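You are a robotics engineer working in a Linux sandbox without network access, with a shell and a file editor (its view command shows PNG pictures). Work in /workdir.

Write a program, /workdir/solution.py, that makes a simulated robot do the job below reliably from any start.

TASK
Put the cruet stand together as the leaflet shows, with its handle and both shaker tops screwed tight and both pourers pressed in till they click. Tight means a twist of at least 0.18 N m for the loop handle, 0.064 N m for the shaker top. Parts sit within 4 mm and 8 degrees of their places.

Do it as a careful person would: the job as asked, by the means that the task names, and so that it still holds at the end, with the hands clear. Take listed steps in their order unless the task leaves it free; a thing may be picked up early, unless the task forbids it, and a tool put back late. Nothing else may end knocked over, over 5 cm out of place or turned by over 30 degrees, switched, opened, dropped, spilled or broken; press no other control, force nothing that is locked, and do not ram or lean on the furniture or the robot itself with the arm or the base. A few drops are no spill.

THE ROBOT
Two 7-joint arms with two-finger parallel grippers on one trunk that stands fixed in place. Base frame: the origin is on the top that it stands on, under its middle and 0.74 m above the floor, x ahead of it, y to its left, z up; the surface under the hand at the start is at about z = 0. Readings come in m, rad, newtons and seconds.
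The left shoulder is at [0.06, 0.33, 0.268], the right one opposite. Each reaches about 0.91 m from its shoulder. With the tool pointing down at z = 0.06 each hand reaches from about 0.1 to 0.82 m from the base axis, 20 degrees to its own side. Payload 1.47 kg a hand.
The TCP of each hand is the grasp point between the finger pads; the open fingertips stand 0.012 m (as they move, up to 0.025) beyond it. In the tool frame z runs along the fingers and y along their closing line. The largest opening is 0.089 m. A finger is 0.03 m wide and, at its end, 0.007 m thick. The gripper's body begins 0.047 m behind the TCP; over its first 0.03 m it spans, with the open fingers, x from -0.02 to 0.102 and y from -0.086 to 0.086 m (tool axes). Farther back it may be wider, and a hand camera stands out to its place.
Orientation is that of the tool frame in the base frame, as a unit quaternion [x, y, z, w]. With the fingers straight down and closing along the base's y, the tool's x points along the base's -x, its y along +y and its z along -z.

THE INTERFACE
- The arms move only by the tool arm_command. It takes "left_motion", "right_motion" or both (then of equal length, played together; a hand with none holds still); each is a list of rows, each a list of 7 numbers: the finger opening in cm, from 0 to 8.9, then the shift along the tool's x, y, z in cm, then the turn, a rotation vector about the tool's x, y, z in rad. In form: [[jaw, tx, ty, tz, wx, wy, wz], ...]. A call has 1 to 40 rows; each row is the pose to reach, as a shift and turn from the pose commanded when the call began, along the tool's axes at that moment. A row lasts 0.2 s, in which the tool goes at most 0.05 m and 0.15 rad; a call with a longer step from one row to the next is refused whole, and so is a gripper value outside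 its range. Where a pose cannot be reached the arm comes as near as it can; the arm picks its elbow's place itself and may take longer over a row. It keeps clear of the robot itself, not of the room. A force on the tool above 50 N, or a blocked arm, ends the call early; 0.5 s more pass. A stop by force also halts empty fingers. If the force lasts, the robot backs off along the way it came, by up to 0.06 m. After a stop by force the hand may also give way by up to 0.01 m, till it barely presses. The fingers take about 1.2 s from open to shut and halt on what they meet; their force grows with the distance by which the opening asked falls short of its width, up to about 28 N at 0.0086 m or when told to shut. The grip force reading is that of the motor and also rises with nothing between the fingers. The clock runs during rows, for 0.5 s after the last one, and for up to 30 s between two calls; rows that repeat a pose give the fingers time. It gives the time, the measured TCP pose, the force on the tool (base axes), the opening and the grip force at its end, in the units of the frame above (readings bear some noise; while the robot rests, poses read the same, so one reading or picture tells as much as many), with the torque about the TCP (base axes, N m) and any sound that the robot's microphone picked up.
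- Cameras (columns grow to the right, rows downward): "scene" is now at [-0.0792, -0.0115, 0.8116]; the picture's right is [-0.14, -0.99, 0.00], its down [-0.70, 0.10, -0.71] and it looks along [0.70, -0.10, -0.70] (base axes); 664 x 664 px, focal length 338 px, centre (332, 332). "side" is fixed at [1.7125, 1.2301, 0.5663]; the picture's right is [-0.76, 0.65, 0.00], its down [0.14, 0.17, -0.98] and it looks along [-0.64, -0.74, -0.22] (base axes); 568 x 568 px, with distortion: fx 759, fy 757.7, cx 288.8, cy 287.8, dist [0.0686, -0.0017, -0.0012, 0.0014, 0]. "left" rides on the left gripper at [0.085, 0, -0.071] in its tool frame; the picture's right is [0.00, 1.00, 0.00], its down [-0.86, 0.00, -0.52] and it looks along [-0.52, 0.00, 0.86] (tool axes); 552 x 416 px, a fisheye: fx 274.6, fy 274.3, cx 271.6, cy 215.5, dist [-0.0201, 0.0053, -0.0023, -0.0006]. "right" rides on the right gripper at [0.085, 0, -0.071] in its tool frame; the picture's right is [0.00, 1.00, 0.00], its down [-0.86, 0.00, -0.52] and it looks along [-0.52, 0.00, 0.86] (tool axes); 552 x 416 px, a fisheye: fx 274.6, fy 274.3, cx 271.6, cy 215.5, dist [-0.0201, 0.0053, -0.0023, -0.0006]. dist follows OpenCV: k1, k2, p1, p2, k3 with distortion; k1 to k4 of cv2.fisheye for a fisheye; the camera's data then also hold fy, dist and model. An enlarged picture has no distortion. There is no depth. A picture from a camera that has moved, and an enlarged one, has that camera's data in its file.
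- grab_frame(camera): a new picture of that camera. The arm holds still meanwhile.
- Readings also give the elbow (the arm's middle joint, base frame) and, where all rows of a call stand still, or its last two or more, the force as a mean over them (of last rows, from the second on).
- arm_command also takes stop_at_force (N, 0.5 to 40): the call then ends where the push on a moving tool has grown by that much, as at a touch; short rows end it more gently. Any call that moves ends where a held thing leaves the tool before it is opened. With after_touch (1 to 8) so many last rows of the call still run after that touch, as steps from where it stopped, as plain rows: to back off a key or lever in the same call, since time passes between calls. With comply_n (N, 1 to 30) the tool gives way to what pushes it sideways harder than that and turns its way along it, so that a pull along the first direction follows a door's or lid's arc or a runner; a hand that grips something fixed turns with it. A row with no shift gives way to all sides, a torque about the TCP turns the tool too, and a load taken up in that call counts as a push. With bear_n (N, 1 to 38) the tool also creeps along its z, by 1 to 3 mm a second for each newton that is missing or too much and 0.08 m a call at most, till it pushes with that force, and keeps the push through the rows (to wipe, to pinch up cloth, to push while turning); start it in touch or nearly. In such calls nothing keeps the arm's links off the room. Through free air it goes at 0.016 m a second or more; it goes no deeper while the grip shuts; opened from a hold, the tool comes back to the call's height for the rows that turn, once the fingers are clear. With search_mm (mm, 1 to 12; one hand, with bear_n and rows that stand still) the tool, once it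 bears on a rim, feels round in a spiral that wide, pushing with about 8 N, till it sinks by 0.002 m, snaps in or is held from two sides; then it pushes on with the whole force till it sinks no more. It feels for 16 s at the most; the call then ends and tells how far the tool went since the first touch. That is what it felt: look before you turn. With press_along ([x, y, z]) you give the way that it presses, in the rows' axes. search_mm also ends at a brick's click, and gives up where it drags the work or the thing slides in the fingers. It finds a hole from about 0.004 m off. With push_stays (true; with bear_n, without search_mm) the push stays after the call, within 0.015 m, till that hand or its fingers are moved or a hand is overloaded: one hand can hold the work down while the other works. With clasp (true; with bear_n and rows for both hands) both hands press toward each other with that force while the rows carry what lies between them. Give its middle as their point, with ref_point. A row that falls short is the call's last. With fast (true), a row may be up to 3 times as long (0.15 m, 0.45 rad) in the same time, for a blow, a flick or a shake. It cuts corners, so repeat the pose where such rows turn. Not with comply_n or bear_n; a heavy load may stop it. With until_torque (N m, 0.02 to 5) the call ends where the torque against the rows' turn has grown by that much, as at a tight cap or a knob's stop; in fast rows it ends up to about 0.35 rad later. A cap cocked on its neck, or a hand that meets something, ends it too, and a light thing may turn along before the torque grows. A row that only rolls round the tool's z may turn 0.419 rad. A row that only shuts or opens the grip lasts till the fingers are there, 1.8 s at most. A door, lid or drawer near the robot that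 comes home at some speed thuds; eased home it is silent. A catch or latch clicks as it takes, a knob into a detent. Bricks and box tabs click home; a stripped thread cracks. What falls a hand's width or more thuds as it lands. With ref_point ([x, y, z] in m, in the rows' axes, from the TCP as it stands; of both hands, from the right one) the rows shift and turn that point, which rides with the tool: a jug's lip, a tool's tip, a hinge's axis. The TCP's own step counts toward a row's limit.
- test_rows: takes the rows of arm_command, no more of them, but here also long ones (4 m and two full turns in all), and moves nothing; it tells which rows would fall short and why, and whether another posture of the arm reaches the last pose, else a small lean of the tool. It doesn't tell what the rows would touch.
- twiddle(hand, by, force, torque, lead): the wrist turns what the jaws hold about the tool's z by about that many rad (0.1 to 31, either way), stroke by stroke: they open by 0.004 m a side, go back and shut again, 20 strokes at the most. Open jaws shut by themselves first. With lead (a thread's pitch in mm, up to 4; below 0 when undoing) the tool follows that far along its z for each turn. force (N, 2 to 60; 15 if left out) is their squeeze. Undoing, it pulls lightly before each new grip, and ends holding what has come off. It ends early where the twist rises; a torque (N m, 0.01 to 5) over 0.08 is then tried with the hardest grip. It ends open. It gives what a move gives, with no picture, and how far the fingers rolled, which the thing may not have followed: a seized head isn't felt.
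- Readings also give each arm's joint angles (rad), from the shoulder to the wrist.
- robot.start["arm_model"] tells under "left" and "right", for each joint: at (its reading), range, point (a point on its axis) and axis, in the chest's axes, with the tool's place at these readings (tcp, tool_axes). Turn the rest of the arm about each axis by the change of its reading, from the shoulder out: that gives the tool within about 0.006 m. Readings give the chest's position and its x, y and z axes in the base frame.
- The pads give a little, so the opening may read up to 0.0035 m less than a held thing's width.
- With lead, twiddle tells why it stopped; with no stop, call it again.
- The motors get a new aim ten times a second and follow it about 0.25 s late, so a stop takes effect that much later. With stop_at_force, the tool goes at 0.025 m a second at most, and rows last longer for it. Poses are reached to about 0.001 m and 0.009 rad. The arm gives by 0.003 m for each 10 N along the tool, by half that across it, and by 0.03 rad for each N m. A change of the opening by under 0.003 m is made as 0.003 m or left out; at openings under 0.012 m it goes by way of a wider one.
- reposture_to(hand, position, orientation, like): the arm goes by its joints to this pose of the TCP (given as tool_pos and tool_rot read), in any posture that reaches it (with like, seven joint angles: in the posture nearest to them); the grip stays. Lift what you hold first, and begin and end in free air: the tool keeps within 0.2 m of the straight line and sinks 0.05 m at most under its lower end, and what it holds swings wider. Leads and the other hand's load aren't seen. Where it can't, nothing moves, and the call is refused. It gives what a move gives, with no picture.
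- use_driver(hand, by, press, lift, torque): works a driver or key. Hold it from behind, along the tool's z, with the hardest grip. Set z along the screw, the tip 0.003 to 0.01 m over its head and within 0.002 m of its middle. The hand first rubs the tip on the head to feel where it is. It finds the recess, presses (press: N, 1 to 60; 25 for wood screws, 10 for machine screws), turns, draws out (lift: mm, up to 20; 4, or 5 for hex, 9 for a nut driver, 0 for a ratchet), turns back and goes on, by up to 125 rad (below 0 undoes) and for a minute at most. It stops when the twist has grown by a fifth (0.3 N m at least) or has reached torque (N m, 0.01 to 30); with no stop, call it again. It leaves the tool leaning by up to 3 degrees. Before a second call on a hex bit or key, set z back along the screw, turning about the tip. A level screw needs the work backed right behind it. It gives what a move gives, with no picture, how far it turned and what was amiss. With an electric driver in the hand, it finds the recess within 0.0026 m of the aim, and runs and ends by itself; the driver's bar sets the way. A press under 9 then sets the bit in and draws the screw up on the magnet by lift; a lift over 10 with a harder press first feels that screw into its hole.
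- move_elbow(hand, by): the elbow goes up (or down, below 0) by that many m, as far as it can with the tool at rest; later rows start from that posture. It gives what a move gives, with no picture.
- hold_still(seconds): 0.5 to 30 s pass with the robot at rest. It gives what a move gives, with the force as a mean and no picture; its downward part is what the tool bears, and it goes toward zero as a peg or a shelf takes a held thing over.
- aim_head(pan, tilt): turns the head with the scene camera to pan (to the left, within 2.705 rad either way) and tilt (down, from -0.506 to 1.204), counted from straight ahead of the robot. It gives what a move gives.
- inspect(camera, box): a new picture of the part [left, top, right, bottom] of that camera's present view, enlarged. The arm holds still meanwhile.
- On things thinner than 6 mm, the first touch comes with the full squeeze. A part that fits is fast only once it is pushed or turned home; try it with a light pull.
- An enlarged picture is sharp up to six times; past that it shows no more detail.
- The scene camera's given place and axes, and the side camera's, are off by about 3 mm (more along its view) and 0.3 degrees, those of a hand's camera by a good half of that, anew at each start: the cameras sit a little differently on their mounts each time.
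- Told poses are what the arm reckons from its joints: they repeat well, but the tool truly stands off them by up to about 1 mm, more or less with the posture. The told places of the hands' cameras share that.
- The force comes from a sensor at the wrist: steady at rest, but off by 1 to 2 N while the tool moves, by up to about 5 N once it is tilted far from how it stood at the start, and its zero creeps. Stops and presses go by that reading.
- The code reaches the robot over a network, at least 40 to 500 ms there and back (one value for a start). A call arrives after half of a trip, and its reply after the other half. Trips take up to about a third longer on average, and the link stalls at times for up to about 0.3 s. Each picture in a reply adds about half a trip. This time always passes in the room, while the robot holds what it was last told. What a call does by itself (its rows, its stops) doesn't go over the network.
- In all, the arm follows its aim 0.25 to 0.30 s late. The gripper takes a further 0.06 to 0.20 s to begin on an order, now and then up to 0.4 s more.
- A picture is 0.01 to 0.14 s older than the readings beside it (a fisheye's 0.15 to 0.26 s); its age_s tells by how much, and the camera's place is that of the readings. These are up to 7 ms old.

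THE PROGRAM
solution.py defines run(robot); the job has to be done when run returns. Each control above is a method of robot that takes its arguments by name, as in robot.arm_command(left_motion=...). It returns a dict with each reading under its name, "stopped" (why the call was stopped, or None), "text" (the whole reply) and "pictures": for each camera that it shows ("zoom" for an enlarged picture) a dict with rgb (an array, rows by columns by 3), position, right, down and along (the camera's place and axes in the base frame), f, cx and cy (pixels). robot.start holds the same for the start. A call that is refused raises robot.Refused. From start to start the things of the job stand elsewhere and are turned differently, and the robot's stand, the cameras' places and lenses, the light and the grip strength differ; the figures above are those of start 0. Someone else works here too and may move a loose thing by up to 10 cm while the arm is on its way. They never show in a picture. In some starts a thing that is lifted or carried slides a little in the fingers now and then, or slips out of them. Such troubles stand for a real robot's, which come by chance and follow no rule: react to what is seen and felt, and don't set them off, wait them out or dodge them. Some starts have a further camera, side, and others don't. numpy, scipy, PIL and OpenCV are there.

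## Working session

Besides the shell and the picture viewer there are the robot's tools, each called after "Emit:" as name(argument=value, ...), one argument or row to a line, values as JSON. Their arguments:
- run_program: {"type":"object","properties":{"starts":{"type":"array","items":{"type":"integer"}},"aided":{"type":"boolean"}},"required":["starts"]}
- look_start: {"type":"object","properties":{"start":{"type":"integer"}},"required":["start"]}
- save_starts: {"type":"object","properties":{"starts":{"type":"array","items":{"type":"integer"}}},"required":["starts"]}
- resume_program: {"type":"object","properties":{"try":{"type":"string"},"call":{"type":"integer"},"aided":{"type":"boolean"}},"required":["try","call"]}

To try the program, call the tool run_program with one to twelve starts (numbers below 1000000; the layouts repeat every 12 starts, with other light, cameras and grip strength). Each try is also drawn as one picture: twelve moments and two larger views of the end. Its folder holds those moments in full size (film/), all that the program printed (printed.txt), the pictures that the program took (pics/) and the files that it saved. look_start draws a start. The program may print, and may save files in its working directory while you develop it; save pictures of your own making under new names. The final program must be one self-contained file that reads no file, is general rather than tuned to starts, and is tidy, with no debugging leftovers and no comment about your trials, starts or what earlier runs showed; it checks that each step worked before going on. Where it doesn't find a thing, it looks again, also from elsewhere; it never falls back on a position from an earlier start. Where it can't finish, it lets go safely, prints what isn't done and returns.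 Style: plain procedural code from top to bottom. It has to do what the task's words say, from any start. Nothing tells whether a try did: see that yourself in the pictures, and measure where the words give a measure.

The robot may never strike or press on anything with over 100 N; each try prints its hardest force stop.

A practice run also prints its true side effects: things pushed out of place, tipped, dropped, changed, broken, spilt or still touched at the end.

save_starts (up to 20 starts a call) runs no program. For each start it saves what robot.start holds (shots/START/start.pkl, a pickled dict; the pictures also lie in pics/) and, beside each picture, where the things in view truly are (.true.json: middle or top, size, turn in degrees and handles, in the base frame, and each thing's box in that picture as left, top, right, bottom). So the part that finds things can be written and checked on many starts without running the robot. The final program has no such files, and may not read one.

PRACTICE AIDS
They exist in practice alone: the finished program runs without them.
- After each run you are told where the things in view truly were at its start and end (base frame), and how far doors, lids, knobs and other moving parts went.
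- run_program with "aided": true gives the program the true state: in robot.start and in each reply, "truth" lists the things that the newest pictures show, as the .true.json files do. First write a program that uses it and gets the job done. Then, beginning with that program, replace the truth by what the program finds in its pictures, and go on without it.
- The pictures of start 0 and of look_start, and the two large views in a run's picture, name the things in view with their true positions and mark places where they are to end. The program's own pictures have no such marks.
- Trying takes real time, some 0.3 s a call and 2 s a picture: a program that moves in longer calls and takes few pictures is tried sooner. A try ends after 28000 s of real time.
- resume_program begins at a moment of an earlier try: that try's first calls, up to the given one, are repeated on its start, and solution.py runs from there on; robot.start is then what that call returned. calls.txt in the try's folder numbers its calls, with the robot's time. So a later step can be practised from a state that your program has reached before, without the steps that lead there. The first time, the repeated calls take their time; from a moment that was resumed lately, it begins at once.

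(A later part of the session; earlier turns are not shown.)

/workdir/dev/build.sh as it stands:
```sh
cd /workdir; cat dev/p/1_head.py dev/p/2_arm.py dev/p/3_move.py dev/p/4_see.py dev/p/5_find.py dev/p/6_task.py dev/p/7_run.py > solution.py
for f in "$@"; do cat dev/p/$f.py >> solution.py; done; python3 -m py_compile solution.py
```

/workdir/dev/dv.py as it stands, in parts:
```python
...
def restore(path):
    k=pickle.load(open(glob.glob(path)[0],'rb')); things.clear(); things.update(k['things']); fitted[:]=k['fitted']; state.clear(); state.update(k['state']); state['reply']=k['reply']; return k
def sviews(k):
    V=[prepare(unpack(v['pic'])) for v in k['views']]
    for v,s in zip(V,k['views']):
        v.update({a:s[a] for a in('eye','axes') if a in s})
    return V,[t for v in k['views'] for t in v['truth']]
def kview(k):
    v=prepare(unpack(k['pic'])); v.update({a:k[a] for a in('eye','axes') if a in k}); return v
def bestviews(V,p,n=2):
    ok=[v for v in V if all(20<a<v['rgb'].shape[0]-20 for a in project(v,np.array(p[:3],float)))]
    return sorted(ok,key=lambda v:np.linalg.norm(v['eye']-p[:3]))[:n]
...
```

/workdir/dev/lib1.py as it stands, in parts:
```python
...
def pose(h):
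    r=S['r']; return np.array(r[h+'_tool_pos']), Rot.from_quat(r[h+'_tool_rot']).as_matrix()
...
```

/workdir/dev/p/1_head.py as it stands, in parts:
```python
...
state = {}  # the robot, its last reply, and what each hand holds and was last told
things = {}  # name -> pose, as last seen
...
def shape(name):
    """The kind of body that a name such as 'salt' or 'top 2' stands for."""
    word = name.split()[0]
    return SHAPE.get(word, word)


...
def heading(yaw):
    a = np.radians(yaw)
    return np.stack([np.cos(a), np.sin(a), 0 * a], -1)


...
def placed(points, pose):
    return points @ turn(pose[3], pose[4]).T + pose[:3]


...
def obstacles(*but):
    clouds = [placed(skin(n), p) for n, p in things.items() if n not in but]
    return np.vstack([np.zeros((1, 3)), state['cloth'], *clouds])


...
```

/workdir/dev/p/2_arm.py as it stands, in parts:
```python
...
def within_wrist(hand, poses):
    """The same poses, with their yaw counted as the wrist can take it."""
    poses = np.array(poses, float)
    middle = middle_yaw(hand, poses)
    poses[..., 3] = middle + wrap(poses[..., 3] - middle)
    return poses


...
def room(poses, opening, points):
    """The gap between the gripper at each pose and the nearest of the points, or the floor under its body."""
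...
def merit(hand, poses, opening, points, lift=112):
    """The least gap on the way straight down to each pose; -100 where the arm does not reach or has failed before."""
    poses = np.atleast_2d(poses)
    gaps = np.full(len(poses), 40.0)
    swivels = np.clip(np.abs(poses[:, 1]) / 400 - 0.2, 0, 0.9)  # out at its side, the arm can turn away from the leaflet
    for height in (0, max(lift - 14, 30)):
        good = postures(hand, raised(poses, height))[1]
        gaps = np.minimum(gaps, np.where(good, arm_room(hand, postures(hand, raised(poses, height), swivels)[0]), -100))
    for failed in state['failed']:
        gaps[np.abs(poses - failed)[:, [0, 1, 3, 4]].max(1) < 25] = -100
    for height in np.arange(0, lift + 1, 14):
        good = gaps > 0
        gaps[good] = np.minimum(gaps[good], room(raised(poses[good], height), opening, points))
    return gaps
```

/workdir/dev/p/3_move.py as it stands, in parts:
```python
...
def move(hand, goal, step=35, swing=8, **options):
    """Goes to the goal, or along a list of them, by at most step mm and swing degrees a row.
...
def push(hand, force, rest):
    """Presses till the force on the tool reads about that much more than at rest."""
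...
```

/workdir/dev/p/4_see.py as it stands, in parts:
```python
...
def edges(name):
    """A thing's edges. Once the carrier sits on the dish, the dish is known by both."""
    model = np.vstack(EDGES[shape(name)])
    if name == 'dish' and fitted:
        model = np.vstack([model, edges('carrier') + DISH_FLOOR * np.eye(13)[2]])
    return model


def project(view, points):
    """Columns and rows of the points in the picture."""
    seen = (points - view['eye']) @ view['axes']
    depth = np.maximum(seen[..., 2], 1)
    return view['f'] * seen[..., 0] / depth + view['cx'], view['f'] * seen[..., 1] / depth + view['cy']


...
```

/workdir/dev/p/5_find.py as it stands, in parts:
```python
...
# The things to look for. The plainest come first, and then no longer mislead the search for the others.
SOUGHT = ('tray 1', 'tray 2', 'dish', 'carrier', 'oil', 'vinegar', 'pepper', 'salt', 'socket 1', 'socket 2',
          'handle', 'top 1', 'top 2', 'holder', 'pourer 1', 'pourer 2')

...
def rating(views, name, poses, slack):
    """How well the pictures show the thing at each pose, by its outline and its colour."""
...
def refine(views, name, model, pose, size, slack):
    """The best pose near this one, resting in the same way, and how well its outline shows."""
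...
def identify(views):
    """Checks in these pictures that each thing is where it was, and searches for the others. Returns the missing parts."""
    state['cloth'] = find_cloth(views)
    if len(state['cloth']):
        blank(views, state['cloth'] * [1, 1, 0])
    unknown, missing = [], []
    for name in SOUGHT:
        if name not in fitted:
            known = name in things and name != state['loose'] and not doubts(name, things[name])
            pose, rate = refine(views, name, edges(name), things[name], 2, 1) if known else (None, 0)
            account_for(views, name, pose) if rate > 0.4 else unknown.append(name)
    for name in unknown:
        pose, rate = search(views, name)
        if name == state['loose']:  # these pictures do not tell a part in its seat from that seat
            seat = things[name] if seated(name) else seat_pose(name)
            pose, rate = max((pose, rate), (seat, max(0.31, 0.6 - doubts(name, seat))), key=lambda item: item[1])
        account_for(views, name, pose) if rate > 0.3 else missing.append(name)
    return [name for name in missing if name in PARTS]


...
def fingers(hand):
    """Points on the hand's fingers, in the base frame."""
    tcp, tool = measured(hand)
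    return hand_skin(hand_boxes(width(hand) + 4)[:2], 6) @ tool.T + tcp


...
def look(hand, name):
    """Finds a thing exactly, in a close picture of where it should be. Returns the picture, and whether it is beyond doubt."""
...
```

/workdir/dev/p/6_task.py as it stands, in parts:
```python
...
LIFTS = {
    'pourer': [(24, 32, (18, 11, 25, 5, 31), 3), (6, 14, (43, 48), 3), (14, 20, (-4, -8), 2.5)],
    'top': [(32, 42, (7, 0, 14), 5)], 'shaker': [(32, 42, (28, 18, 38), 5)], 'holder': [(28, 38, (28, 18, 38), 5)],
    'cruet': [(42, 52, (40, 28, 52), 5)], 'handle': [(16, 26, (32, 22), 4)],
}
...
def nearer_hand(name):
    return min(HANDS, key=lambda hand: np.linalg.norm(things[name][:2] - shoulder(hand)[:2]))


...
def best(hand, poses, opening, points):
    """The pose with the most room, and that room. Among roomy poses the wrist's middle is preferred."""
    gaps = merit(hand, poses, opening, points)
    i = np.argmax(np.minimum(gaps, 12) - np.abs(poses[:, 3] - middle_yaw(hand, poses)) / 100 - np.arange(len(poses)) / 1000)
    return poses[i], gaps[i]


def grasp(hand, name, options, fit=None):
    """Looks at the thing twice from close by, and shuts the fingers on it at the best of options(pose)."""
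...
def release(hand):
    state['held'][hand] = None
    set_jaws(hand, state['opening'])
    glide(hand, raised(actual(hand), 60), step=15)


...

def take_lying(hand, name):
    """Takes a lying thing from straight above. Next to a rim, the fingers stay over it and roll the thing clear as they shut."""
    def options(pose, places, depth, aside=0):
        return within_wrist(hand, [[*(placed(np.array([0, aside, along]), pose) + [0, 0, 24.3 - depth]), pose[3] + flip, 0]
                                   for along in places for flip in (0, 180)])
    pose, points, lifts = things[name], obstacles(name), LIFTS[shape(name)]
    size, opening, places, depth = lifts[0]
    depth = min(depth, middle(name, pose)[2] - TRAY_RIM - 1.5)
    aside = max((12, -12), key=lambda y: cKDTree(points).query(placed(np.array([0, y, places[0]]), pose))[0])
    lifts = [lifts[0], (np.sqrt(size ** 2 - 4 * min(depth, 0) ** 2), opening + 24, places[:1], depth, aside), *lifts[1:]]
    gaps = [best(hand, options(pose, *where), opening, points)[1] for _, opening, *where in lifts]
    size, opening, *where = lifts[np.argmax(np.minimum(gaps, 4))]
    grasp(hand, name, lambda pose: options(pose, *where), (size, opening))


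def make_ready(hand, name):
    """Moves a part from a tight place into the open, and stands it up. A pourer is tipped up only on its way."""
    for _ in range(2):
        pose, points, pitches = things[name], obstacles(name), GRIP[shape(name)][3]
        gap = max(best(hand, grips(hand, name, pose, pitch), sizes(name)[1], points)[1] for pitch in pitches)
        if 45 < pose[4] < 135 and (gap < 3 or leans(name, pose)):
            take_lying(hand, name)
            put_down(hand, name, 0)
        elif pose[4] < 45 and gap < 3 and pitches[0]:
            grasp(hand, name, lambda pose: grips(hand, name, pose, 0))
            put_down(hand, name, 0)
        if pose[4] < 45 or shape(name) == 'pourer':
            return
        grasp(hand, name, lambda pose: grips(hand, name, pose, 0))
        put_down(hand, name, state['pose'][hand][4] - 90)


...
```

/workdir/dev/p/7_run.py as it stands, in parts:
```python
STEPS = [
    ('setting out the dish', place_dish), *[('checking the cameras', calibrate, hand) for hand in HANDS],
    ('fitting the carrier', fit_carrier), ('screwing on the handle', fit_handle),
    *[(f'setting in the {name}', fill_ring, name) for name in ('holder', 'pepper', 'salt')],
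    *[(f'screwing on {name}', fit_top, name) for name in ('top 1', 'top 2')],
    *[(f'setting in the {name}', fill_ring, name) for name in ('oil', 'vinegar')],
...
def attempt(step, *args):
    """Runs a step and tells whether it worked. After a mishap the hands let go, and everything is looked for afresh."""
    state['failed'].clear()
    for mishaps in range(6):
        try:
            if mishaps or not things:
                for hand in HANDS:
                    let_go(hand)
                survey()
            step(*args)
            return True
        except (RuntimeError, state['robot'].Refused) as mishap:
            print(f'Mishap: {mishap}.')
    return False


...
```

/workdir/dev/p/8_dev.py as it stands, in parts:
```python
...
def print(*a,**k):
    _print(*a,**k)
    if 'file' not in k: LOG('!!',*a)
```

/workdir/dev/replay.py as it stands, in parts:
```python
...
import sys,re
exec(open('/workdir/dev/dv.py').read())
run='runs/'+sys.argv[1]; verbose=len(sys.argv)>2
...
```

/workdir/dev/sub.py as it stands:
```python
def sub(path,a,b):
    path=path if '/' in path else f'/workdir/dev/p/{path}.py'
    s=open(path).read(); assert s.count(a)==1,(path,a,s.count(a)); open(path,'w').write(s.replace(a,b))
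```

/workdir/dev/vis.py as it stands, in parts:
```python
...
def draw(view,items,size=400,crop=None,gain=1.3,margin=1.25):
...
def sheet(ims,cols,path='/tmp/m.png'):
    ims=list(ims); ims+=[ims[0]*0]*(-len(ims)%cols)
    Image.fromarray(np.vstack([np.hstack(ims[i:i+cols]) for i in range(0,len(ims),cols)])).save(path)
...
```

Emit:
run_program(
  starts=[35,30,25,34],
  aided=true,
)

```text
start 35: the program ran to its end; ended at 395 s after 381 calls; force stops 0; side effects: none; picture: runs/038_start35/film.png
truly, at the start (base frame, m): cruet stand dish middle [0.524, -0.066, 0.044], turned 64.0 degrees; ring carrier middle [0.431, -0.323, 0.038], turned 92.0 degrees; oil cruet middle [0.583, -0.263, 0.059], turned 92.0 degrees; vinegar cruet middle [0.397, 0.255, 0.059], turned 90.0 degrees; salt shaker middle [0.497, 0.255, 0.035], turned 90.0 degrees; pepper shaker middle [0.586, -0.343, 0.035], turned 92.0 degrees; toothpick holder middle [0.587, 0.25, 0.038], turned 90.0 degrees; loop handle middle [0.528, -0.42, 0.052], turned 92.0 degrees; pourer middle [0.514, 0.468, 0.014], turned 93.0 degrees; pourer middle [0.441, 0.425, 0.016], turned -75.0 degrees; shaker top middle [0.478, 0.334, 0.013], turned 153.0 degrees; shaker top middle [0.401, 0.365, 0.013], turned -43.0 degrees; cruet leaflet middle [0.164, 0.015, 0.133], turned 88.0 degrees; right cruet tray middle [0.497, 0.325, 0.008], turned 90.0 degrees
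truly, at the end (base frame, m): cruet stand dish middle [0.524, -0.066, 0.044], turned 64.0 degrees; ring carrier middle [0.431, -0.323, 0.038], turned 92.0 degrees; oil cruet middle [0.583, -0.263, 0.059], turned 92.0 degrees; vinegar cruet middle [0.398, 0.254, 0.059], turned 90.0 degrees; salt shaker middle [0.498, 0.254, 0.035], turned 90.0 degrees; pepper shaker middle [0.586, -0.343, 0.035], turned 92.0 degrees; toothpick holder middle [0.588, 0.249, 0.038], turned 90.0 degrees; loop handle middle [0.528, -0.42, 0.052], turned 92.0 degrees; pourer middle [0.579, 0.328, 0.016], turned 10.0 degrees; pourer middle [0.447, 0.406, 0.016], turned -77.0 degrees; shaker top middle [0.479, 0.333, 0.013], turned 153.0 degrees; shaker top middle [0.402, 0.364, 0.013], turned -43.0 degrees; red staff t-shirt middle [0.462, 0.637, 0.044], its own corners (two of the hem, then the upper outer ends) [[0.471, 0.543, 0.005], [0.443, 0.647, 0.002], [0.592, 0.556, 0.012], [0.403, 0.567, 0.001]], the middle of its top edge [0.495, 0.748, 0.005], 12% lying open; left cruet tray middle [0.486, -0.341, 0.01], turned 92.0 degrees; right cruet tray middle [0.498, 0.324, 0.008], turned 90.0 degrees
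Mishap: the fingers did not get hold of the pourer 1.
Mishap: the fingers did not get hold of the pourer 1.
Mishap: the fingers did not get hold of the pourer 2.
Mishap: there is no room to take the pourer 2.
Mishap: there is no room to take the pourer 2.
Mishap: there is no room to take the pourer 2.
Mishap: there is no room to take the pourer 2.
Mishap: there is no room to take the pourer 2.
Not done: b.

start 30: the program ran to its end; ended at 348 s after 268 calls; force stops 0; side effects: none; picture: runs/038_start30/film.png
truly, at the start (base frame, m): cruet stand dish middle [0.563, -0.036, 0.044], turned 49.0 degrees; ring carrier middle [0.437, -0.322, 0.038], turned 81.0 degrees; oil cruet middle [0.598, -0.292, 0.059], turned 81.0 degrees; vinegar cruet middle [0.389, 0.264, 0.059], turned 89.0 degrees; salt shaker middle [0.489, 0.261, 0.035], turned 89.0 degrees; pepper shaker middle [0.585, -0.371, 0.035], turned 81.0 degrees; toothpick holder middle [0.579, 0.254, 0.038], turned 89.0 degrees; loop handle middle [0.514, -0.436, 0.052], turned 81.0 degrees; pourer middle [0.445, 0.474, 0.015], turned 97.0 degrees; pourer middle [0.391, 0.329, 0.016], turned -118.0 degrees; shaker top middle [0.607, 0.337, 0.013], turned -64.0 degrees; shaker top middle [0.481, 0.35, 0.013], turned 137.0 degrees; right cruet tray middle [0.491, 0.331, 0.008], turned 89.0 degrees; cruet leaflet middle [0.169, 0.002, 0.133], turned 87.0 degrees
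truly, at the end (base frame, m): cruet stand dish middle [0.563, -0.036, 0.044], turned 49.0 degrees; ring carrier middle [0.437, -0.322, 0.038], turned 81.0 degrees; oil cruet middle [0.598, -0.292, 0.059], turned 81.0 degrees; vinegar cruet middle [0.389, 0.264, 0.059], turned 89.0 degrees; salt shaker middle [0.489, 0.261, 0.035], turned 89.0 degrees; pepper shaker middle [0.585, -0.371, 0.035], turned 81.0 degrees; toothpick holder middle [0.579, 0.254, 0.038], turned 89.0 degrees; loop handle middle [0.514, -0.436, 0.052], turned 81.0 degrees; pourer middle [0.445, 0.482, 0.012], turned -122.0 degrees; pourer middle [0.392, 0.327, 0.016], turned -58.0 degrees; shaker top middle [0.607, 0.337, 0.013], turned -64.0 degrees; shaker top middle [0.481, 0.35, 0.013], turned 137.0 degrees; red staff t-shirt middle [0.462, 0.637, 0.044], its own corners (two of the hem, then the upper outer ends) [[0.471, 0.543, 0.005], [0.443, 0.647, 0.002], [0.592, 0.556, 0.012], [0.403, 0.567, 0.001]], the middle of its top edge [0.495, 0.748, 0.005], 12% lying open; left cruet tray middle [0.487, -0.35, 0.01], turned 81.0 degrees; right cruet tray middle [0.491, 0.331, 0.008], turned 89.0 degrees
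Mishap: the fingers did not get hold of the pourer 1.
Mishap: the fingers did not get hold of the pourer 1.
Mishap: the fingers did not get hold of the pourer 1.
Mishap: the fingers did not get hold of the pourer 1.
Mishap: there is no room to take the pourer 1.
Mishap: there is no room to take the pourer 1.
Not done: a; b.

start 25: the program ran to its end; ended at 263 s after 120 calls; force stops 0; side effects: none; picture: runs/038_start25/film.png
truly, at the start (base frame, m): cruet stand dish middle [0.516, 0.138, 0.044], turned 177.0 degrees; ring carrier middle [0.425, -0.17, 0.038], turned 99.0 degrees; oil cruet middle [0.569, -0.092, 0.059], turned 99.0 degrees; vinegar cruet middle [0.411, 0.348, 0.059], turned 90.0 degrees; salt shaker middle [0.511, 0.349, 0.035], turned 90.0 degrees; pepper shaker middle [0.581, -0.171, 0.035], turned 99.0 degrees; toothpick holder middle [0.601, 0.344, 0.038], turned 90.0 degrees; loop handle middle [0.533, -0.254, 0.052], turned 99.0 degrees; pourer middle [0.417, 0.42, 0.016], turned 71.0 degrees; pourer middle [0.606, 0.579, 0.012], turned 175.0 degrees; shaker top middle [0.495, 0.446, 0.013], turned 137.0 degrees; shaker top middle [0.565, 0.394, 0.013], turned 75.0 degrees; cruet leaflet middle [0.169, 0.005, 0.133], turned 89.0 degrees; left cruet tray middle [0.482, -0.181, 0.01], turned 99.0 degrees; right cruet tray middle [0.511, 0.419, 0.008], turned 90.0 degrees
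truly, at the end (base frame, m): cruet stand dish middle [0.516, 0.138, 0.044], turned 177.0 degrees; ring carrier middle [0.425, -0.17, 0.038], turned 99.0 degrees; oil cruet middle [0.569, -0.092, 0.059], turned 99.0 degrees; vinegar cruet middle [0.411, 0.348, 0.059], turned 90.0 degrees; salt shaker middle [0.511, 0.349, 0.035], turned 90.0 degrees; pepper shaker middle [0.581, -0.171, 0.035], turned 99.0 degrees; toothpick holder middle [0.601, 0.344, 0.038], turned 90.0 degrees; loop handle middle [0.533, -0.254, 0.052], turned 99.0 degrees; pourer middle [0.591, 0.46, 0.016], turned 170.0 degrees; pourer middle [0.412, 0.01, 0.012], turned 170.0 degrees; shaker top middle [0.495, 0.446, 0.013], turned 137.0 degrees; shaker top middle [0.565, 0.394, 0.013], turned 75.0 degrees; right cruet tray middle [0.511, 0.419, 0.008], turned 90.0 degrees; red staff t-shirt middle [0.463, 0.737, 0.044], its own corners (two of the hem, then the upper outer ends) [[0.472, 0.642, 0.005], [0.444, 0.747, 0.002], [0.592, 0.656, 0.012], [0.403, 0.667, 0.001]], the middle of its top edge [0.495, 0.848, 0.005], 12% lying open; left cruet tray middle [0.482, -0.181, 0.01], turned 99.0 degrees
Mishap: the fingers did not get hold of the pourer 1.
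The cruet stand is together.

start 34: the program ran to its end; ended at 132 s after 67 calls; force stops 0; side effects: none; picture: runs/038_start34/film.png
truly, at the start (base frame, m): cruet stand dish middle [0.637, -0.096, 0.044], turned 179.0 degrees; ring carrier middle [0.498, -0.452, 0.038], turned 80.0 degrees; oil cruet middle [0.659, -0.424, 0.059], turned 80.0 degrees; vinegar cruet middle [0.456, 0.109, 0.059], turned 87.0 degrees; salt shaker middle [0.556, 0.104, 0.035], turned 87.0 degrees; pepper shaker middle [0.646, -0.503, 0.035], turned 80.0 degrees; toothpick holder middle [0.646, 0.095, 0.038], turned 87.0 degrees; loop handle middle [0.574, -0.566, 0.052], turned 80.0 degrees; pourer middle [0.459, 0.224, 0.016], turned -68.0 degrees; pourer middle [0.51, 0.162, 0.016], turned 151.0 degrees; shaker top middle [0.583, 0.154, 0.013], turned 40.0 degrees; shaker top middle [0.664, 0.19, 0.013], turned 177.0 degrees; cruet leaflet middle [0.232, -0.117, 0.133], turned 92.0 degrees; right cruet tray middle [0.56, 0.174, 0.008], turned 87.0 degrees
truly, at the end (base frame, m): cruet stand dish middle [0.637, -0.096, 0.044], turned 179.0 degrees; ring carrier middle [0.498, -0.452, 0.038], turned 80.0 degrees; oil cruet middle [0.659, -0.424, 0.059], turned 80.0 degrees; vinegar cruet middle [0.457, 0.109, 0.059], turned 87.0 degrees; salt shaker middle [0.556, 0.104, 0.035], turned 87.0 degrees; pepper shaker middle [0.646, -0.503, 0.035], turned 80.0 degrees; toothpick holder middle [0.646, 0.095, 0.038], turned 87.0 degrees; loop handle middle [0.574, -0.566, 0.052], turned 80.0 degrees; pourer middle [0.509, 0.188, 0.016], turned -50.0 degrees; pourer middle [0.479, -0.031, 0.012], turned 110.0 degrees; shaker top middle [0.583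, 0.154, 0.013], turned 40.0 degrees; shaker top middle [0.664, 0.19, 0.013], turned 177.0 degrees; red staff t-shirt middle [0.513, 0.487, 0.044], its own corners (two of the hem, then the upper outer ends) [[0.521, 0.392, 0.005], [0.494, 0.497, 0.002], [0.642, 0.406, 0.012], [0.453, 0.417, 0.001]], the middle of its top edge [0.545, 0.597, 0.005], 12% lying open; left cruet tray middle [0.548, -0.481, 0.01], turned 80.0 degrees
The cruet stand is together.
```

```bash
cd /workdir; for s in 35 30 25 34; do echo "--- $s"; grep -v '^       [a-z]\|search\|travel<\|set_elbow\|let_go\|grasp<.*w[0-9.]* \[.*\]$' runs/038_start$s/log.txt | sed 's/ w\([0-9.]*\) \[[^]]*\]/ w\1/; s/^ *//; s/, /,/g' | cut -c1-170 | grep -v SURVEY | head -42; done
```

```text
--- 35
== STEP trial ('pourer 1',) a001 after call 0
GRASP left [514.0,482.2,43.8,145.1,0.0] gap 4.9 opening 56
LOOK k003 pourer 1 [492.6,481.8,8.3,325.5,78.4] rate 0.57 moved 0.6 ERR [0.4,-1.1,-0.2] true yaw 93 tilt 81
LOOK k004 pourer 1 [492.9,481.8,8.2,325.9,78.0] rate 0.56 moved 0.3 ERR [0.8,-1.1,-0.2] true yaw 93 tilt 81
#50 79 set_jaws<grasp l [516.9,481.6,47.6,146.0,0.5] F[1.4,-1.3,5.5] T0.0 w0.0
!! Mishap: the fingers did not get hold of the pourer 1.
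GRASP left [517.1,486.6,43.8,330.0,0.0] gap 4.9 opening 56
LOOK k006 pourer 1 [493.5,485.3,12.0,331.7,90.0] rate 0.49 moved 1.9 ERR [-1.7,-0.5,0.0] true yaw 61 tilt 90
LOOK k007 pourer 1 [493.5,485.5,12.1,331.9,90.4] rate 0.49 moved 0.2 ERR [-1.7,-0.2,-0.1] true yaw 61 tilt 90
#97 127 set_jaws<grasp l [516.0,489.3,47.5,-28.2,-0.3] F[-2.1,0.4,6.3] T-0.01 w0.0
!! Mishap: the fingers did not get hold of the pourer 1.
GRASP left [489.1,488.1,33.3,151.1,0.0] gap 4.3 opening 20
LOOK k009 pourer 1 [495.3,484.2,13.2,332.2,93.8] rate 0.61 moved 0.8 ERR [-0.8,-1.4,-0.6] true yaw 62 tilt 90
LOOK k010 pourer 1 [495.2,484.0,13.3,332.1,94.1] rate 0.62 moved 0.2 ERR [-1.0,-1.6,-0.6] true yaw 62 tilt 90
#146 177 set_jaws<grasp l [488.1,487.3,35.8,152.1,-0.1] F[0.0,0.2,-0.2] T0.0 w12.8
#148 182 lower<lower l [571.2,362.9,56.3,100.2,-0.2] F[-0.4,0.1,-0.2] T0.0 w12.8
#149 185 lower<lower l [570.8,362.7,40.0,100.1,-0.2] F[-0.4,-0.1,0.5] T0.0 w12.8 stopped in row 9 (left hand): TOUCH
LOWER short -0.2 aside [-0.2,0.0]
#150 186 set_jaws<release l [570.7,362.7,39.9,100.1,-0.2] F[-0.1,0.3,-0.2] T0.01 w19.5
#151 187 release<put_down l [570.5,362.5,99.5,100.1,-0.2] F[-0.3,0.1,-0.1] T0.0 w19.5
LOOK k011 pourer 1 [572.3,354.7,16.0,-79.8,90.0] rate 0.53 moved 0.5 ERR [-0.9,-0.9,0.0] true yaw 11 tilt 90
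== STEP trial ('pourer 2',) a012 after call 152
GRASP left [436.6,408.2,43.8,192.8,0.0] gap 5.7 opening 56
LOOK k013 pourer 2 [415.6,416.1,16.0,12.0,90.0] rate 0.55 moved 0.8 ERR [-0.0,-1.2,0.0] true yaw -77 tilt 90
LOOK k014 pourer 2 [415.6,416.1,16.0,12.2,90.0] rate 0.51 moved 0.1 ERR [-0.0,-1.2,0.0] true yaw -77 tilt 90
#161 202 set_jaws<grasp l [438.4,408.5,51.0,-167.6,0.1] F[-4.6,-0.7,18.0] T0.0 w0.0
!! Mishap: the fingers did not get hold of the pourer 2.
GRASP left [463.5,409.8,37.3,193.7,0.0] gap 0.0 opening 14
LOOK k016 pourer 2 [420.6,399.5,15.4,12.6,88.1] rate 0.56 moved 1.1 ERR [-0.1,-0.7,0.3] true yaw -77 tilt 90
!! Mishap: there is no room to take the pourer 2.
GRASP left [462.9,409.8,37.1,193.7,0.0] gap 0.0 opening 14
LOOK k018 pourer 2 [420.4,399.5,15.4,12.8,88.1] rate 0.54 moved 0.8 ERR [-0.3,-0.5,0.3] true yaw -77 tilt 90
!! Mishap: there is no room to take the pourer 2.
GRASP left [463.0,409.3,37.1,193.5,0.0] gap 0.0 opening 14
LOOK k020 pourer 2 [420.8,399.3,15.4,13.9,88.1] rate 0.54 moved 0.3 ERR [0.0,-0.2,0.3] true yaw -77 tilt 90
!! Mishap: there is no room to take the pourer 2.
GRASP left [463.1,409.7,37.1,193.5,0.0] gap 0.0 opening 14
LOOK k022 pourer 2 [420.9,399.1,15.4,13.9,88.1] rate 0.55 moved 0.7 ERR [0.1,-0.5,0.3] true yaw -77 tilt 90
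!! Mishap: there is no room to take the pourer 2.
GRASP left [464.2,408.8,37.8,193.1,0.0] gap 0.0 opening 14
LOOK k024 pourer 2 [420.6,399.4,15.4,12.8,88.1] rate 0.56 moved 1.8 ERR [-0.1,-0.6,0.3] true yaw -77 tilt 90
!! Mishap: there is no room to take the pourer 2.
--- 30
== STEP trial ('pourer 1',) a001 after call 0
GRASP left [442.5,484.1,43.8,235.5,0.0] gap 4.9 opening 56
LOOK k003 pourer 1 [462.9,495.3,7.9,235.1,76.9] rate 0.64 moved 3.6 ERR [2.9,-0.3,-1.0] true yaw 97 tilt 77
LOOK k004 pourer 1 [462.2,494.0,6.3,234.6,72.0] rate 0.57 moved 1.4 ERR [2.3,-0.9,-0.3] true yaw 97 tilt 77
#48 83 set_jaws<grasp l [444.7,487.3,49.0,-125.3,0.2] F[-1.7,-1.2,10.5] T0.0 w0.0
!! Mishap: the fingers did not get hold of the pourer 1.
GRASP left [459.8,497.6,30.3,48.2,0.0] gap 7.1 opening 20
LOOK k006 pourer 1 [453.5,498.0,8.8,228.8,79.9] rate 0.64 moved 4.9 ERR [-1.0,-0.0,-0.4] true yaw 130 tilt 81
LOOK k007 pourer 1 [453.7,497.9,8.8,228.6,79.9] rate 0.62 moved 0.2 ERR [-0.9,-0.0,-0.4] true yaw 130 tilt 81
#92 130 grasp<take_lying l [459.4,500.3,41.0,48.3,-0.3] F[-0.1,0.3,-0.3] T0.0 w21.3 stopped in row 6 (left hand): TOUCH
!! Mishap: the fingers did not get hold of the pourer 1.
GRASP left [435.1,481.8,43.8,131.3,0.0] gap 4.9 opening 56
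LOOK k009 pourer 1 [413.1,487.7,4.7,312.4,66.8] rate 0.67 moved 2.4 ERR [-0.1,-1.6,-0.6] true yaw -126 tilt 69
LOOK k010 pourer 1 [413.2,487.9,4.8,312.2,67.1] rate 0.68 moved 0.2 ERR [-0.1,-1.6,-0.7] true yaw -126 tilt 69
#138 190 set_jaws<grasp l [436.4,484.3,48.7,132.1,0.3] F[1.2,-1.0,8.0] T0.0 w0.0
!! Mishap: the fingers did not get hold of the pourer 1.
GRASP left [439.5,485.1,43.8,321.0,0.0] gap 4.9 opening 56
LOOK k012 pourer 1 [416.5,492.7,8.8,321.2,79.9] rate 0.67 moved 6.1 ERR [0.2,2.0,-0.4] true yaw -127 tilt 80
LOOK k013 pourer 1 [416.4,492.6,8.6,321.4,79.1] rate 0.65 moved 0.1 ERR [0.1,2.1,-0.3] true yaw -127 tilt 80
#185 252 set_jaws<grasp l [440.3,491.5,47.9,-38.8,-0.1] F[0.8,-0.3,6.3] T0.0 w0.0
!! Mishap: the fingers did not get hold of the pourer 1.
GRASP left [465.3,467.8,33.3,147.7,0.0] gap 0.0 opening 14
LOOK k015 pourer 1 [425.8,495.4,11.4,328.7,88.1] rate 0.79 moved 2.3 ERR [3.9,-0.6,0.3] true yaw -122 tilt 90
!! Mishap: there is no room to take the pourer 1.
GRASP left [465.1,468.1,33.5,147.9,0.0] gap 0.0 opening 14
LOOK k017 pourer 1 [425.3,495.5,11.4,328.9,88.1] rate 0.77 moved 2.1 ERR [3.4,-0.5,0.3] true yaw -122 tilt 90
!! Mishap: there is no room to take the pourer 1.
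!! Not done: a; b.
--- 25
== STEP trial ('pourer 1',) a001 after call 0
GRASP left [617.7,588.0,43.8,174.8,0.0] gap 4.0 opening 56
LOOK k003 pourer 1 [634.0,574.9,12.0,174.9,90.0] rate 0.62 moved 0.7 ERR [1.1,-1.7,0.0] true yaw 175 tilt 90
LOOK k004 pourer 1 [634.0,575.0,12.0,174.9,90.0] rate 0.63 moved 0.1 ERR [1.1,-1.6,0.0] true yaw 175 tilt 90
#46 107 set_jaws<grasp l [618.2,589.4,47.8,174.8,0.2] F[-0.5,0.5,5.1] T-0.01 w0.0
!! Mishap: the fingers did not get hold of the pourer 1.
GRASP left [604.9,586.0,33.3,354.9,0.0] gap 4.3 opening 32
LOOK k006 pourer 1 [632.7,587.2,12.0,174.8,90.0] rate 0.67 moved 5.0 ERR [-1.2,1.7,0.0] true yaw 85 tilt 90
LOOK k007 pourer 1 [633.4,587.3,12.0,174.8,90.0] rate 0.67 moved 0.6 ERR [-0.5,1.8,0.0] true yaw 85 tilt 90
#92 185 set_jaws<grasp l [608.4,589.4,33.6,-5.2,0.0] F[-0.1,0.3,-0.1] T0.0 w23.5
#95 198 lower<lower l [411.5,11.3,49.1,80.0,-0.1] F[-0.2,0.2,-0.4] T0.0 w23.5
#96 201 lower<lower l [411.7,11.2,33.5,80.0,-0.1] F[-0.3,0.1,0.3] T0.0 w23.5 stopped in row 9 (left hand): TOUCH
LOWER short -0.1 aside [-0.1,-0.0]
#97 203 set_jaws<release l [411.7,11.2,33.5,80.0,-0.1] F[-0.3,0.1,-0.1] T0.0 w32.4
#98 206 release<put_down l [411.5,11.2,93.6,80.0,-0.1] F[-0.4,0.1,-0.3] T-0.01 w32.4
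LOOK k008 pourer 1 [414.9,35.7,12.0,-99.9,90.0] rate 0.63 moved 1.1 ERR [-1.7,-0.9,0.0] true yaw 170 tilt 90
== STEP trial ('pourer 2',) a009 after call 99
GRASP left [420.2,422.5,37.3,250.1,0.0] gap 8.3 opening 32
LOOK k010 pourer 2 [409.6,395.2,16.0,70.5,90.0] rate 0.57 moved 1.8 ERR [1.6,0.6,0.0] true yaw 71 tilt 90
LOOK k011 pourer 2 [409.6,395.0,16.0,70.3,90.0] rate 0.56 moved 0.1 ERR [1.7,0.5,0.0] true yaw 71 tilt 90
#108 229 set_jaws<grasp l [419.9,424.6,37.4,-109.8,-0.1] F[-0.4,0.1,0.1] T0.0 w23.5
#112 243 lower<lower l [590.4,454.8,53.5,80.0,-0.1] F[-0.3,0.3,-0.2] T0.0 w23.5
#113 246 lower<lower l [590.6,454.8,37.6,80.0,-0.1] F[-0.4,0.3,0.3] T0.01 w23.5 stopped in row 9 (left hand): TOUCH
LOWER short 0.2 aside [-0.4,-0.1]
#114 248 set_jaws<release l [590.7,454.7,37.5,80.0,-0.2] F[-0.2,0.2,0.0] T0.0 w32.4
#115 250 release<put_down l [590.8,454.2,98.1,80.0,-0.2] F[-0.1,0.2,-0.4] T0.0 w32.4
LOOK k012 pourer 2 [593.8,485.9,16.0,-100.8,90.0] rate 0.58 moved 2.2 ERR [-2.3,-0.6,0.0] true yaw 170 tilt 90
!! The cruet stand is together.
--- 34
== STEP trial ('pourer 1',) a001 after call 0
GRASP left [528.1,152.0,37.3,144.8,0.0] gap 4.7 opening 32
LOOK k003 pourer 1 [533.2,147.7,16.0,144.2,90.0] rate 0.60 moved 1.7 ERR [1.3,1.5,0.0] true yaw 151 tilt 90
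LOOK k004 pourer 1 [532.8,147.8,16.0,144.2,90.0] rate 0.62 moved 0.4 ERR [1.0,1.6,0.0] true yaw 151 tilt 90
#46 86 set_jaws<grasp l [528.7,150.9,37.4,144.4,-0.3] F[0.0,0.2,0.1] T0.01 w23.7
#48 93 lower<lower l [498.8,-24.7,49.2,-160.1,-0.3] F[0.2,0.1,-0.1] T0.0 w23.7
#49 96 lower<lower l [498.9,-24.8,33.5,-160.1,-0.3] F[-0.5,0.2,0.3] T0.0 w23.7 stopped in row 9 (left hand): TOUCH
LOWER short -0.0 aside [0.2,0.0]
#50 97 set_jaws<release l [498.9,-24.8,33.5,-160.1,-0.3] F[-0.3,0.6,0.2] T0.0 w32.4
#51 99 release<put_down l [499.1,-24.7,93.5,-160.1,-0.3] F[-0.2,0.1,0.1] T0.0 w32.4
LOOK k005 pourer 1 [503.0,-20.1,12.0,-159.6,90.0] rate 0.64 moved 3.0 ERR [-1.3,1.5,0.0] true yaw 110 tilt 90
== STEP trial ('pourer 2',) a006 after call 52
GRASP left [444.0,228.6,43.8,116.6,0.0] gap 6.2 opening 56
LOOK k007 pourer 2 [446.6,247.7,16.0,295.9,90.0] rate 0.58 moved 2.4 ERR [1.4,1.4,0.0] true yaw -153 tilt 90
LOOK k008 pourer 2 [446.6,247.6,16.0,295.9,90.0] rate 0.59 moved 0.1 ERR [1.4,1.3,0.0] true yaw -153 tilt 90
#59 111 set_jaws<grasp l [443.4,226.0,43.6,115.9,0.0] F[-0.5,0.1,-0.1] T0.0 w21.6
#61 118 lower<lower l [501.8,180.9,59.0,-140.1,0.1] F[-0.1,0.3,0.0] T0.0 w21.6
#62 121 lower<lower l [502.5,180.9,43.7,-140.1,0.1] F[-0.2,0.2,0.3] T0.0 w21.6 stopped in row 9 (left hand): TOUCH
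LOWER short 0.2 aside [-0.2,0.3]
#63 122 set_jaws<release l [502.6,180.9,43.6,-140.1,0.1] F[-0.2,0.1,0.0] T0.0 w55.5
#64 124 release<put_down l [502.7,181.2,104.2,-140.1,0.1] F[-0.1,0.1,0.1] T0.0 w55.5
LOOK k009 pourer 2 [486.8,171.8,16.0,39.4,90.0] rate 0.61 moved 2.8 ERR [-1.3,1.0,0.0] true yaw -50 tilt 90
!! The cruet stand is together.
```

```bash
cd /workdir; cat > /tmp/u.py <<'E'
exec(open('/workdir/dev/dv.py').read())
k=restore('runs/037_start35/s105.pkl'); V,T=sviews(k)
ims=[]
for p in (np.array([528,-420,4,0,0.]),things['socket 1']):
    v=bestviews(V,np.array(p,float),1)[0]; c=project(v,np.array(p[:3],float))
    q,r=refine(V,'socket',edges('socket'),p,2,1); print(q,r,rating(V,'socket',q[None],1))
    ims.append(draw(v,[(edges('socket'),q)],380,crop=(c[0],c[1],120),gain=1))
k=restore('runs/038_start35/k016.pkl'); v=kview(k); p,r=k['found']
ims.append(draw(v,[(edges('pourer'),p)],380,margin=2.6,gain=1))
k=restore('runs/038_start30/k015.pkl'); v=kview(k); p,r=k['found']
ims.append(draw(v,[(edges('pourer'),p),],380,margin=2.6,gain=1))
k=restore('runs/038_start30/k007.pkl'); v=kview(k); p,r=k['found']
ims.append(draw(v,[(edges('pourer'),p),],380,margin=2.6,gain=1))
k=restore('runs/038_start35/k004.pkl'); v=kview(k); p,r=k['found']
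ims.append(draw(v,[(edges('pourer'),p),],380,margin=2.6,gain=1))
sheet(ims,3)
E
python3 /tmp/u.py
```

```text
[ 527.5  -417.75    4.      0.      0.  ] 0.6189473455315041 [0.62]
[476.25 399.5    4.     0.     0.  ] 0.9283220303986612 [0.92]
```

View /tmp/m.png

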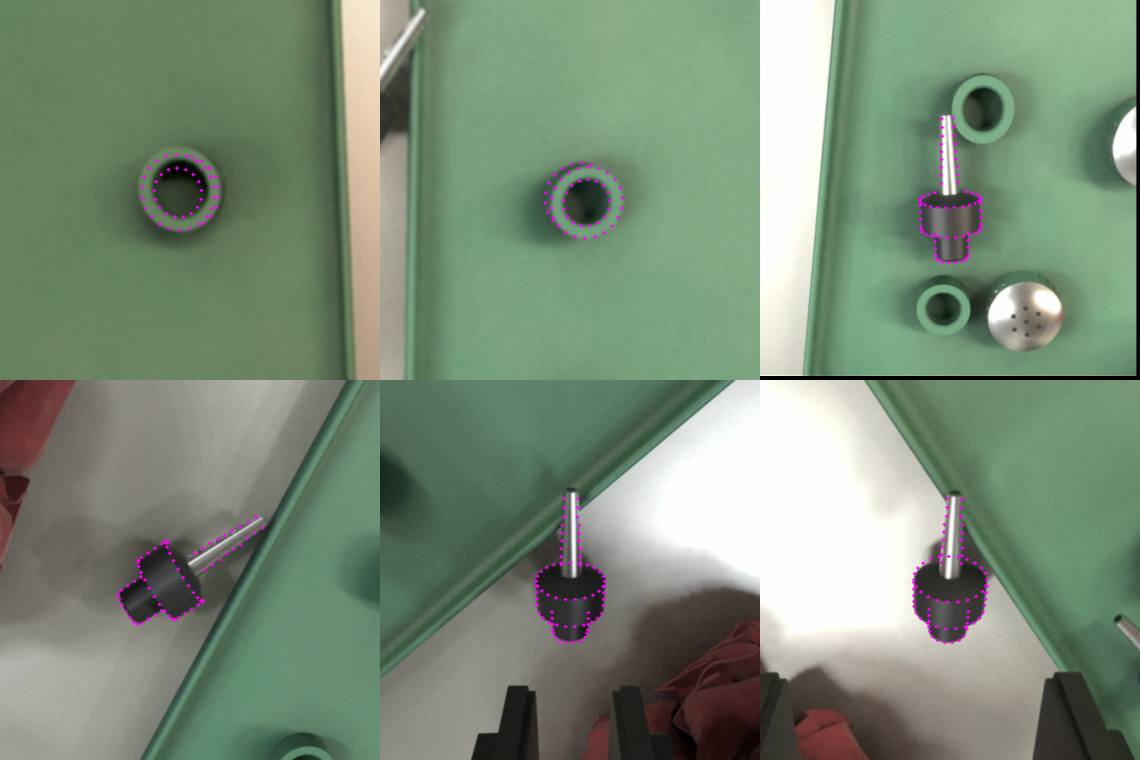

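```bash
cd /workdir; cat > /tmp/e.py <<'E'
exec(open('/workdir/dev/sub.py').read())
s=open('/workdir/dev/p/6_task.py').read()
a=s.index('def take_lying'); b=s.index('def make_ready')
new='''def roll_clear(hand, name):
    """Rolls a lying thing under the shut fingertips, to the side where it has more room. It goes half as far as they do."""
    size, _, places, _ = LIFTS[shape(name)][0]
    crown = np.array([0, 0, places[0]])
    tree = cKDTree(obstacles(name)[:, :2])
    sides = things[name][3] + np.array([90, -90])
    way = max(heading(sides), key=lambda way: tree.query((placed(crown, things[name]) + 20 * way)[:2])[0])
    grasp(hand, name, lambda pose: within_wrist(
        hand, [[*(placed(crown, pose) - 9 * way + [0, 0, size / 2 + 26]), yaw, 0] for yaw in sides]), (0, 0))
    push(hand, [0, 0, 7], state['rest'][0])
    move(hand, state['pose'][hand] + [*(36 * way), 0, 0], step=4)
    things[name] = things[name] + [*(18 * way), 0, 0]
    release(hand)
    look(hand, name)


def take_lying(hand, name):
    """Takes a lying thing from straight above, after rolling it clear if there is no room for the fingers."""
    def options(pose, places, depth):
        return within_wrist(hand, [[*(placed(np.array([0, 0, along]), pose) + [0, 0, 24.3 - depth]), pose[3] + flip, 0]
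                                   for along in places for flip in (0, 180)])
    lifts = LIFTS[shape(name)]
    for rolls_left in (2, 1, 0):
        # A grip over the axis stays above the rims, wherever they are, and so needs less room.
        gaps = [best(hand, options(things[name], places, depth), opening, obstacles(name))[1] * (4 if depth < 0 else 1)
                for _, opening, places, depth in lifts]
        if max(gaps) > 2.5 or not rolls_left:
            break
        roll_clear(hand, name)
    size, opening, *where = lifts[np.argmax(np.minimum(gaps, 4))]
    grasp(hand, name, lambda pose: options(pose, *where), (size, opening))


'''
open('/workdir/dev/p/6_task.py','w').write(s[:a]+new+s[b:])
sub('6_task',"[(24, 32, (18, 11, 25, 5, 31), 3), (6, 14, (43, 48), 3), (14, 20, (-4, -8), 2.5)]","[(24, 32, (18, 11, 25, 5, 31), 3), (23.5, 32, (18, 11, 25), -3), (6, 14, (43, 48), 3), (14, 20, (-7, -9), 2.5)]")
sub('2_arm','''    """The least gap on the way straight down to each pose; -100 where the arm does not reach or has failed before."""''',
'''    """The least gap on the way straight down to each pose; -100 where the arm does not reach, next to none where it has failed."""''')
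sub('2_arm',"""        gaps[np.abs(poses - failed)[:, [0, 1, 3, 4]].max(1) < 25] = -100
""","""        gaps = np.where((np.abs(poses - failed)[:, [0, 1, 3, 4]] < [12, 12, 25, 25]).all(1), np.minimum(gaps, 0.6), gaps)
""")
sub('5_find',"'holder', 'pourer 1', 'pourer 2')","'holder', 'socket 3', 'pourer 1', 'pourer 2')")
sub('5_find',"""        if name not in fitted:
            known""","""        if name not in fitted and (name != 'socket 3' or 'handle' in fitted):
            known""")
sub('7_run',"for mishaps in range(6)","for mishaps in range(8)")
E
python3 /tmp/e.py; cat > dev/p/9_exp.py <<'E'


def trial(name):
    hand = nearer_hand(name)
    if not state.get(name):
        state[name] = True
        roll_clear(hand, name)
    make_ready(hand, name)
STEPS[:] = [('a', trial, 'pourer 1'), ('b', trial, 'pourer 2')]
E
bash dev/build.sh 8_dev 9_exp
```

```text
(no output)
```

Emit:
run_program(
  starts=[35,30,29],
  aided=true,
)

```text
start 35: the program ran to its end; ended at 174 s after 106 calls; force stops 0; side effects: none; picture: runs/039_start35/film.png
truly, at the start (base frame, m): cruet stand dish middle [0.524, -0.066, 0.044], turned 64.0 degrees; ring carrier middle [0.431, -0.323, 0.038], turned 92.0 degrees; oil cruet middle [0.583, -0.263, 0.059], turned 92.0 degrees; vinegar cruet middle [0.397, 0.255, 0.059], turned 90.0 degrees; salt shaker middle [0.497, 0.255, 0.035], turned 90.0 degrees; pepper shaker middle [0.586, -0.343, 0.035], turned 92.0 degrees; toothpick holder middle [0.587, 0.25, 0.038], turned 90.0 degrees; loop handle middle [0.528, -0.42, 0.052], turned 92.0 degrees; pourer middle [0.514, 0.468, 0.014], turned 93.0 degrees; pourer middle [0.441, 0.425, 0.016], turned -75.0 degrees; shaker top middle [0.478, 0.334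, 0.013], turned 153.0 degrees; shaker top middle [0.401, 0.365, 0.013], turned -43.0 degrees; cruet leaflet middle [0.164, 0.015, 0.133], turned 88.0 degrees; right cruet tray middle [0.497, 0.325, 0.008], turned 90.0 degrees
truly, at the end (base frame, m): cruet stand dish middle [0.524, -0.066, 0.044], turned 64.0 degrees; ring carrier middle [0.431, -0.323, 0.038], turned 92.0 degrees; oil cruet middle [0.583, -0.263, 0.059], turned 92.0 degrees; vinegar cruet middle [0.397, 0.255, 0.059], turned 90.0 degrees; salt shaker middle [0.497, 0.255, 0.035], turned 90.0 degrees; pepper shaker middle [0.586, -0.343, 0.035], turned 92.0 degrees; toothpick holder middle [0.587, 0.25, 0.038], turned 90.0 degrees; loop handle middle [0.528, -0.42, 0.052], turned 92.0 degrees; pourer middle [0.579, 0.326, 0.016], turned 10.0 degrees; pourer middle [0.501, 0.102, 0.012], turned 170.0 degrees; shaker top middle [0.478, 0.334, 0.013], turned 153.0 degrees; shaker top middle [0.401, 0.365, 0.013], turned -43.0 degrees; red staff t-shirt middle [0.462, 0.637, 0.044], its own corners (two of the hem, then the upper outer ends) [[0.471, 0.543, 0.005], [0.443, 0.647, 0.002], [0.592, 0.556, 0.012], [0.403, 0.567, 0.001]], the middle of its top edge [0.495, 0.748, 0.005], 12% lying open; left cruet tray middle [0.486, -0.341, 0.01], turned 92.0 degrees; right cruet tray middle [0.497, 0.325, 0.008], turned 90.0 degrees
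The cruet stand is together.

start 30: the program ran to its end; ended at 168 s after 97 calls; force stops 0; side effects: none; picture: runs/039_start30/film.png
truly, at the start (base frame, m): cruet stand dish middle [0.563, -0.036, 0.044], turned 49.0 degrees; ring carrier middle [0.437, -0.322, 0.038], turned 81.0 degrees; oil cruet middle [0.598, -0.292, 0.059], turned 81.0 degrees; vinegar cruet middle [0.389, 0.264, 0.059], turned 89.0 degrees; salt shaker middle [0.489, 0.261, 0.035], turned 89.0 degrees; pepper shaker middle [0.585, -0.371, 0.035], turned 81.0 degrees; toothpick holder middle [0.579, 0.254, 0.038], turned 89.0 degrees; loop handle middle [0.514, -0.436, 0.052], turned 81.0 degrees; pourer middle [0.445, 0.474, 0.015], turned 97.0 degrees; pourer middle [0.391, 0.329, 0.016], turned -118.0 degrees; shaker top middle [0.607, 0.337, 0.013], turned -64.0 degrees; shaker top middle [0.481, 0.35, 0.013], turned 137.0 degrees; right cruet tray middle [0.491, 0.331, 0.008], turned 89.0 degrees; cruet leaflet middle [0.169, 0.002, 0.133], turned 87.0 degrees
truly, at the end (base frame, m): cruet stand dish middle [0.563, -0.036, 0.044], turned 49.0 degrees; ring carrier middle [0.437, -0.322, 0.038], turned 81.0 degrees; oil cruet middle [0.598, -0.292, 0.059], turned 81.0 degrees; vinegar cruet middle [0.39, 0.264, 0.059], turned 89.0 degrees; salt shaker middle [0.49, 0.261, 0.035], turned 89.0 degrees; pepper shaker middle [0.585, -0.371, 0.035], turned 81.0 degrees; toothpick holder middle [0.579, 0.254, 0.038], turned 89.0 degrees; loop handle middle [0.514, -0.436, 0.052], turned 81.0 degrees; pourer middle [0.491, 0.105, 0.012], turned 130.0 degrees; pourer middle [0.582, 0.105, 0.012], turned 130.0 degrees; shaker top middle [0.607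, 0.337, 0.013], turned -64.0 degrees; shaker top middle [0.481, 0.35, 0.013], turned 137.0 degrees; red staff t-shirt middle [0.462, 0.637, 0.044], its own corners (two of the hem, then the upper outer ends) [[0.471, 0.543, 0.005], [0.443, 0.647, 0.002], [0.592, 0.556, 0.012], [0.403, 0.567, 0.001]], the middle of its top edge [0.495, 0.748, 0.005], 12% lying open; left cruet tray middle [0.487, -0.35, 0.01], turned 81.0 degrees; right cruet tray middle [0.491, 0.331, 0.008], turned 89.0 degrees
The cruet stand is together.

start 29: the program ran to its end; ended at 195 s after 96 calls; force stops 0; side effects: none; picture: runs/039_start29/film.png
truly, at the start (base frame, m): cruet stand dish middle [0.586, -0.139, 0.044], turned 12.0 degrees; ring carrier middle [0.47, -0.462, 0.038], turned 98.0 degrees; oil cruet middle [0.616, -0.387, 0.059], turned 98.0 degrees; vinegar cruet middle [0.468, 0.095, 0.059], turned 96.0 degrees; salt shaker middle [0.567, 0.106, 0.035], turned 96.0 degrees; pepper shaker middle [0.627, -0.466, 0.035], turned 98.0 degrees; toothpick holder middle [0.657, 0.111, 0.038], turned 96.0 degrees; loop handle middle [0.577, -0.548, 0.052], turned 98.0 degrees; pourer middle [0.673, 0.288, 0.016], turned -13.0 degrees; pourer middle [0.584, 0.257, 0.016], turned -43.0 degrees; shaker top middle [0.468, 0.194, 0.013], turned 83.0 degrees; shaker top middle [0.56, 0.185, 0.013], turned 75.0 degrees; cruet leaflet middle [0.223, -0.038, 0.133], turned 86.0 degrees; right cruet tray middle [0.56, 0.176, 0.008], turned 96.0 degrees; red staff t-shirt middle [0.513, 0.487, 0.044], its own corners (two of the hem, then the upper outer ends) [[0.521, 0.392, 0.005], [0.494, 0.497, 0.002], [0.642, 0.406, 0.012], [0.453, 0.417, 0.001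]], the middle of its top edge [0.545, 0.597, 0.005], 12% lying open
truly, at the end (base frame, m): cruet stand dish middle [0.586, -0.139, 0.044], turned 12.0 degrees; ring carrier middle [0.47, -0.462, 0.038], turned 98.0 degrees; oil cruet middle [0.616, -0.387, 0.059], turned 98.0 degrees; vinegar cruet middle [0.468, 0.095, 0.059], turned 96.0 degrees; salt shaker middle [0.567, 0.106, 0.035], turned 96.0 degrees; pepper shaker middle [0.627, -0.466, 0.035], turned 98.0 degrees; toothpick holder middle [0.657, 0.111, 0.038], turned 96.0 degrees; loop handle middle [0.577, -0.548, 0.052], turned 98.0 degrees; pourer middle [0.475, -0.045, 0.012], turned -70.0 degrees; pourer middle [0.65, 0.215, 0.016], turned 150.0 degrees; shaker top middle [0.468, 0.194, 0.013], turned 83.0 degrees; shaker top middle [0.56, 0.185, 0.013], turned 75.0 degrees; red staff t-shirt middle [0.513, 0.487, 0.044], its own corners (two of the hem, then the upper outer ends) [[0.521, 0.392, 0.005], [0.494, 0.497, 0.002], [0.642, 0.406, 0.012], [0.453, 0.417, 0.001]], the middle of its top edge [0.545, 0.597, 0.005], 12% lying open; left cruet tray middle [0.527, -0.474, 0.01], turned 98.0 degrees
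The cruet stand is together.
```

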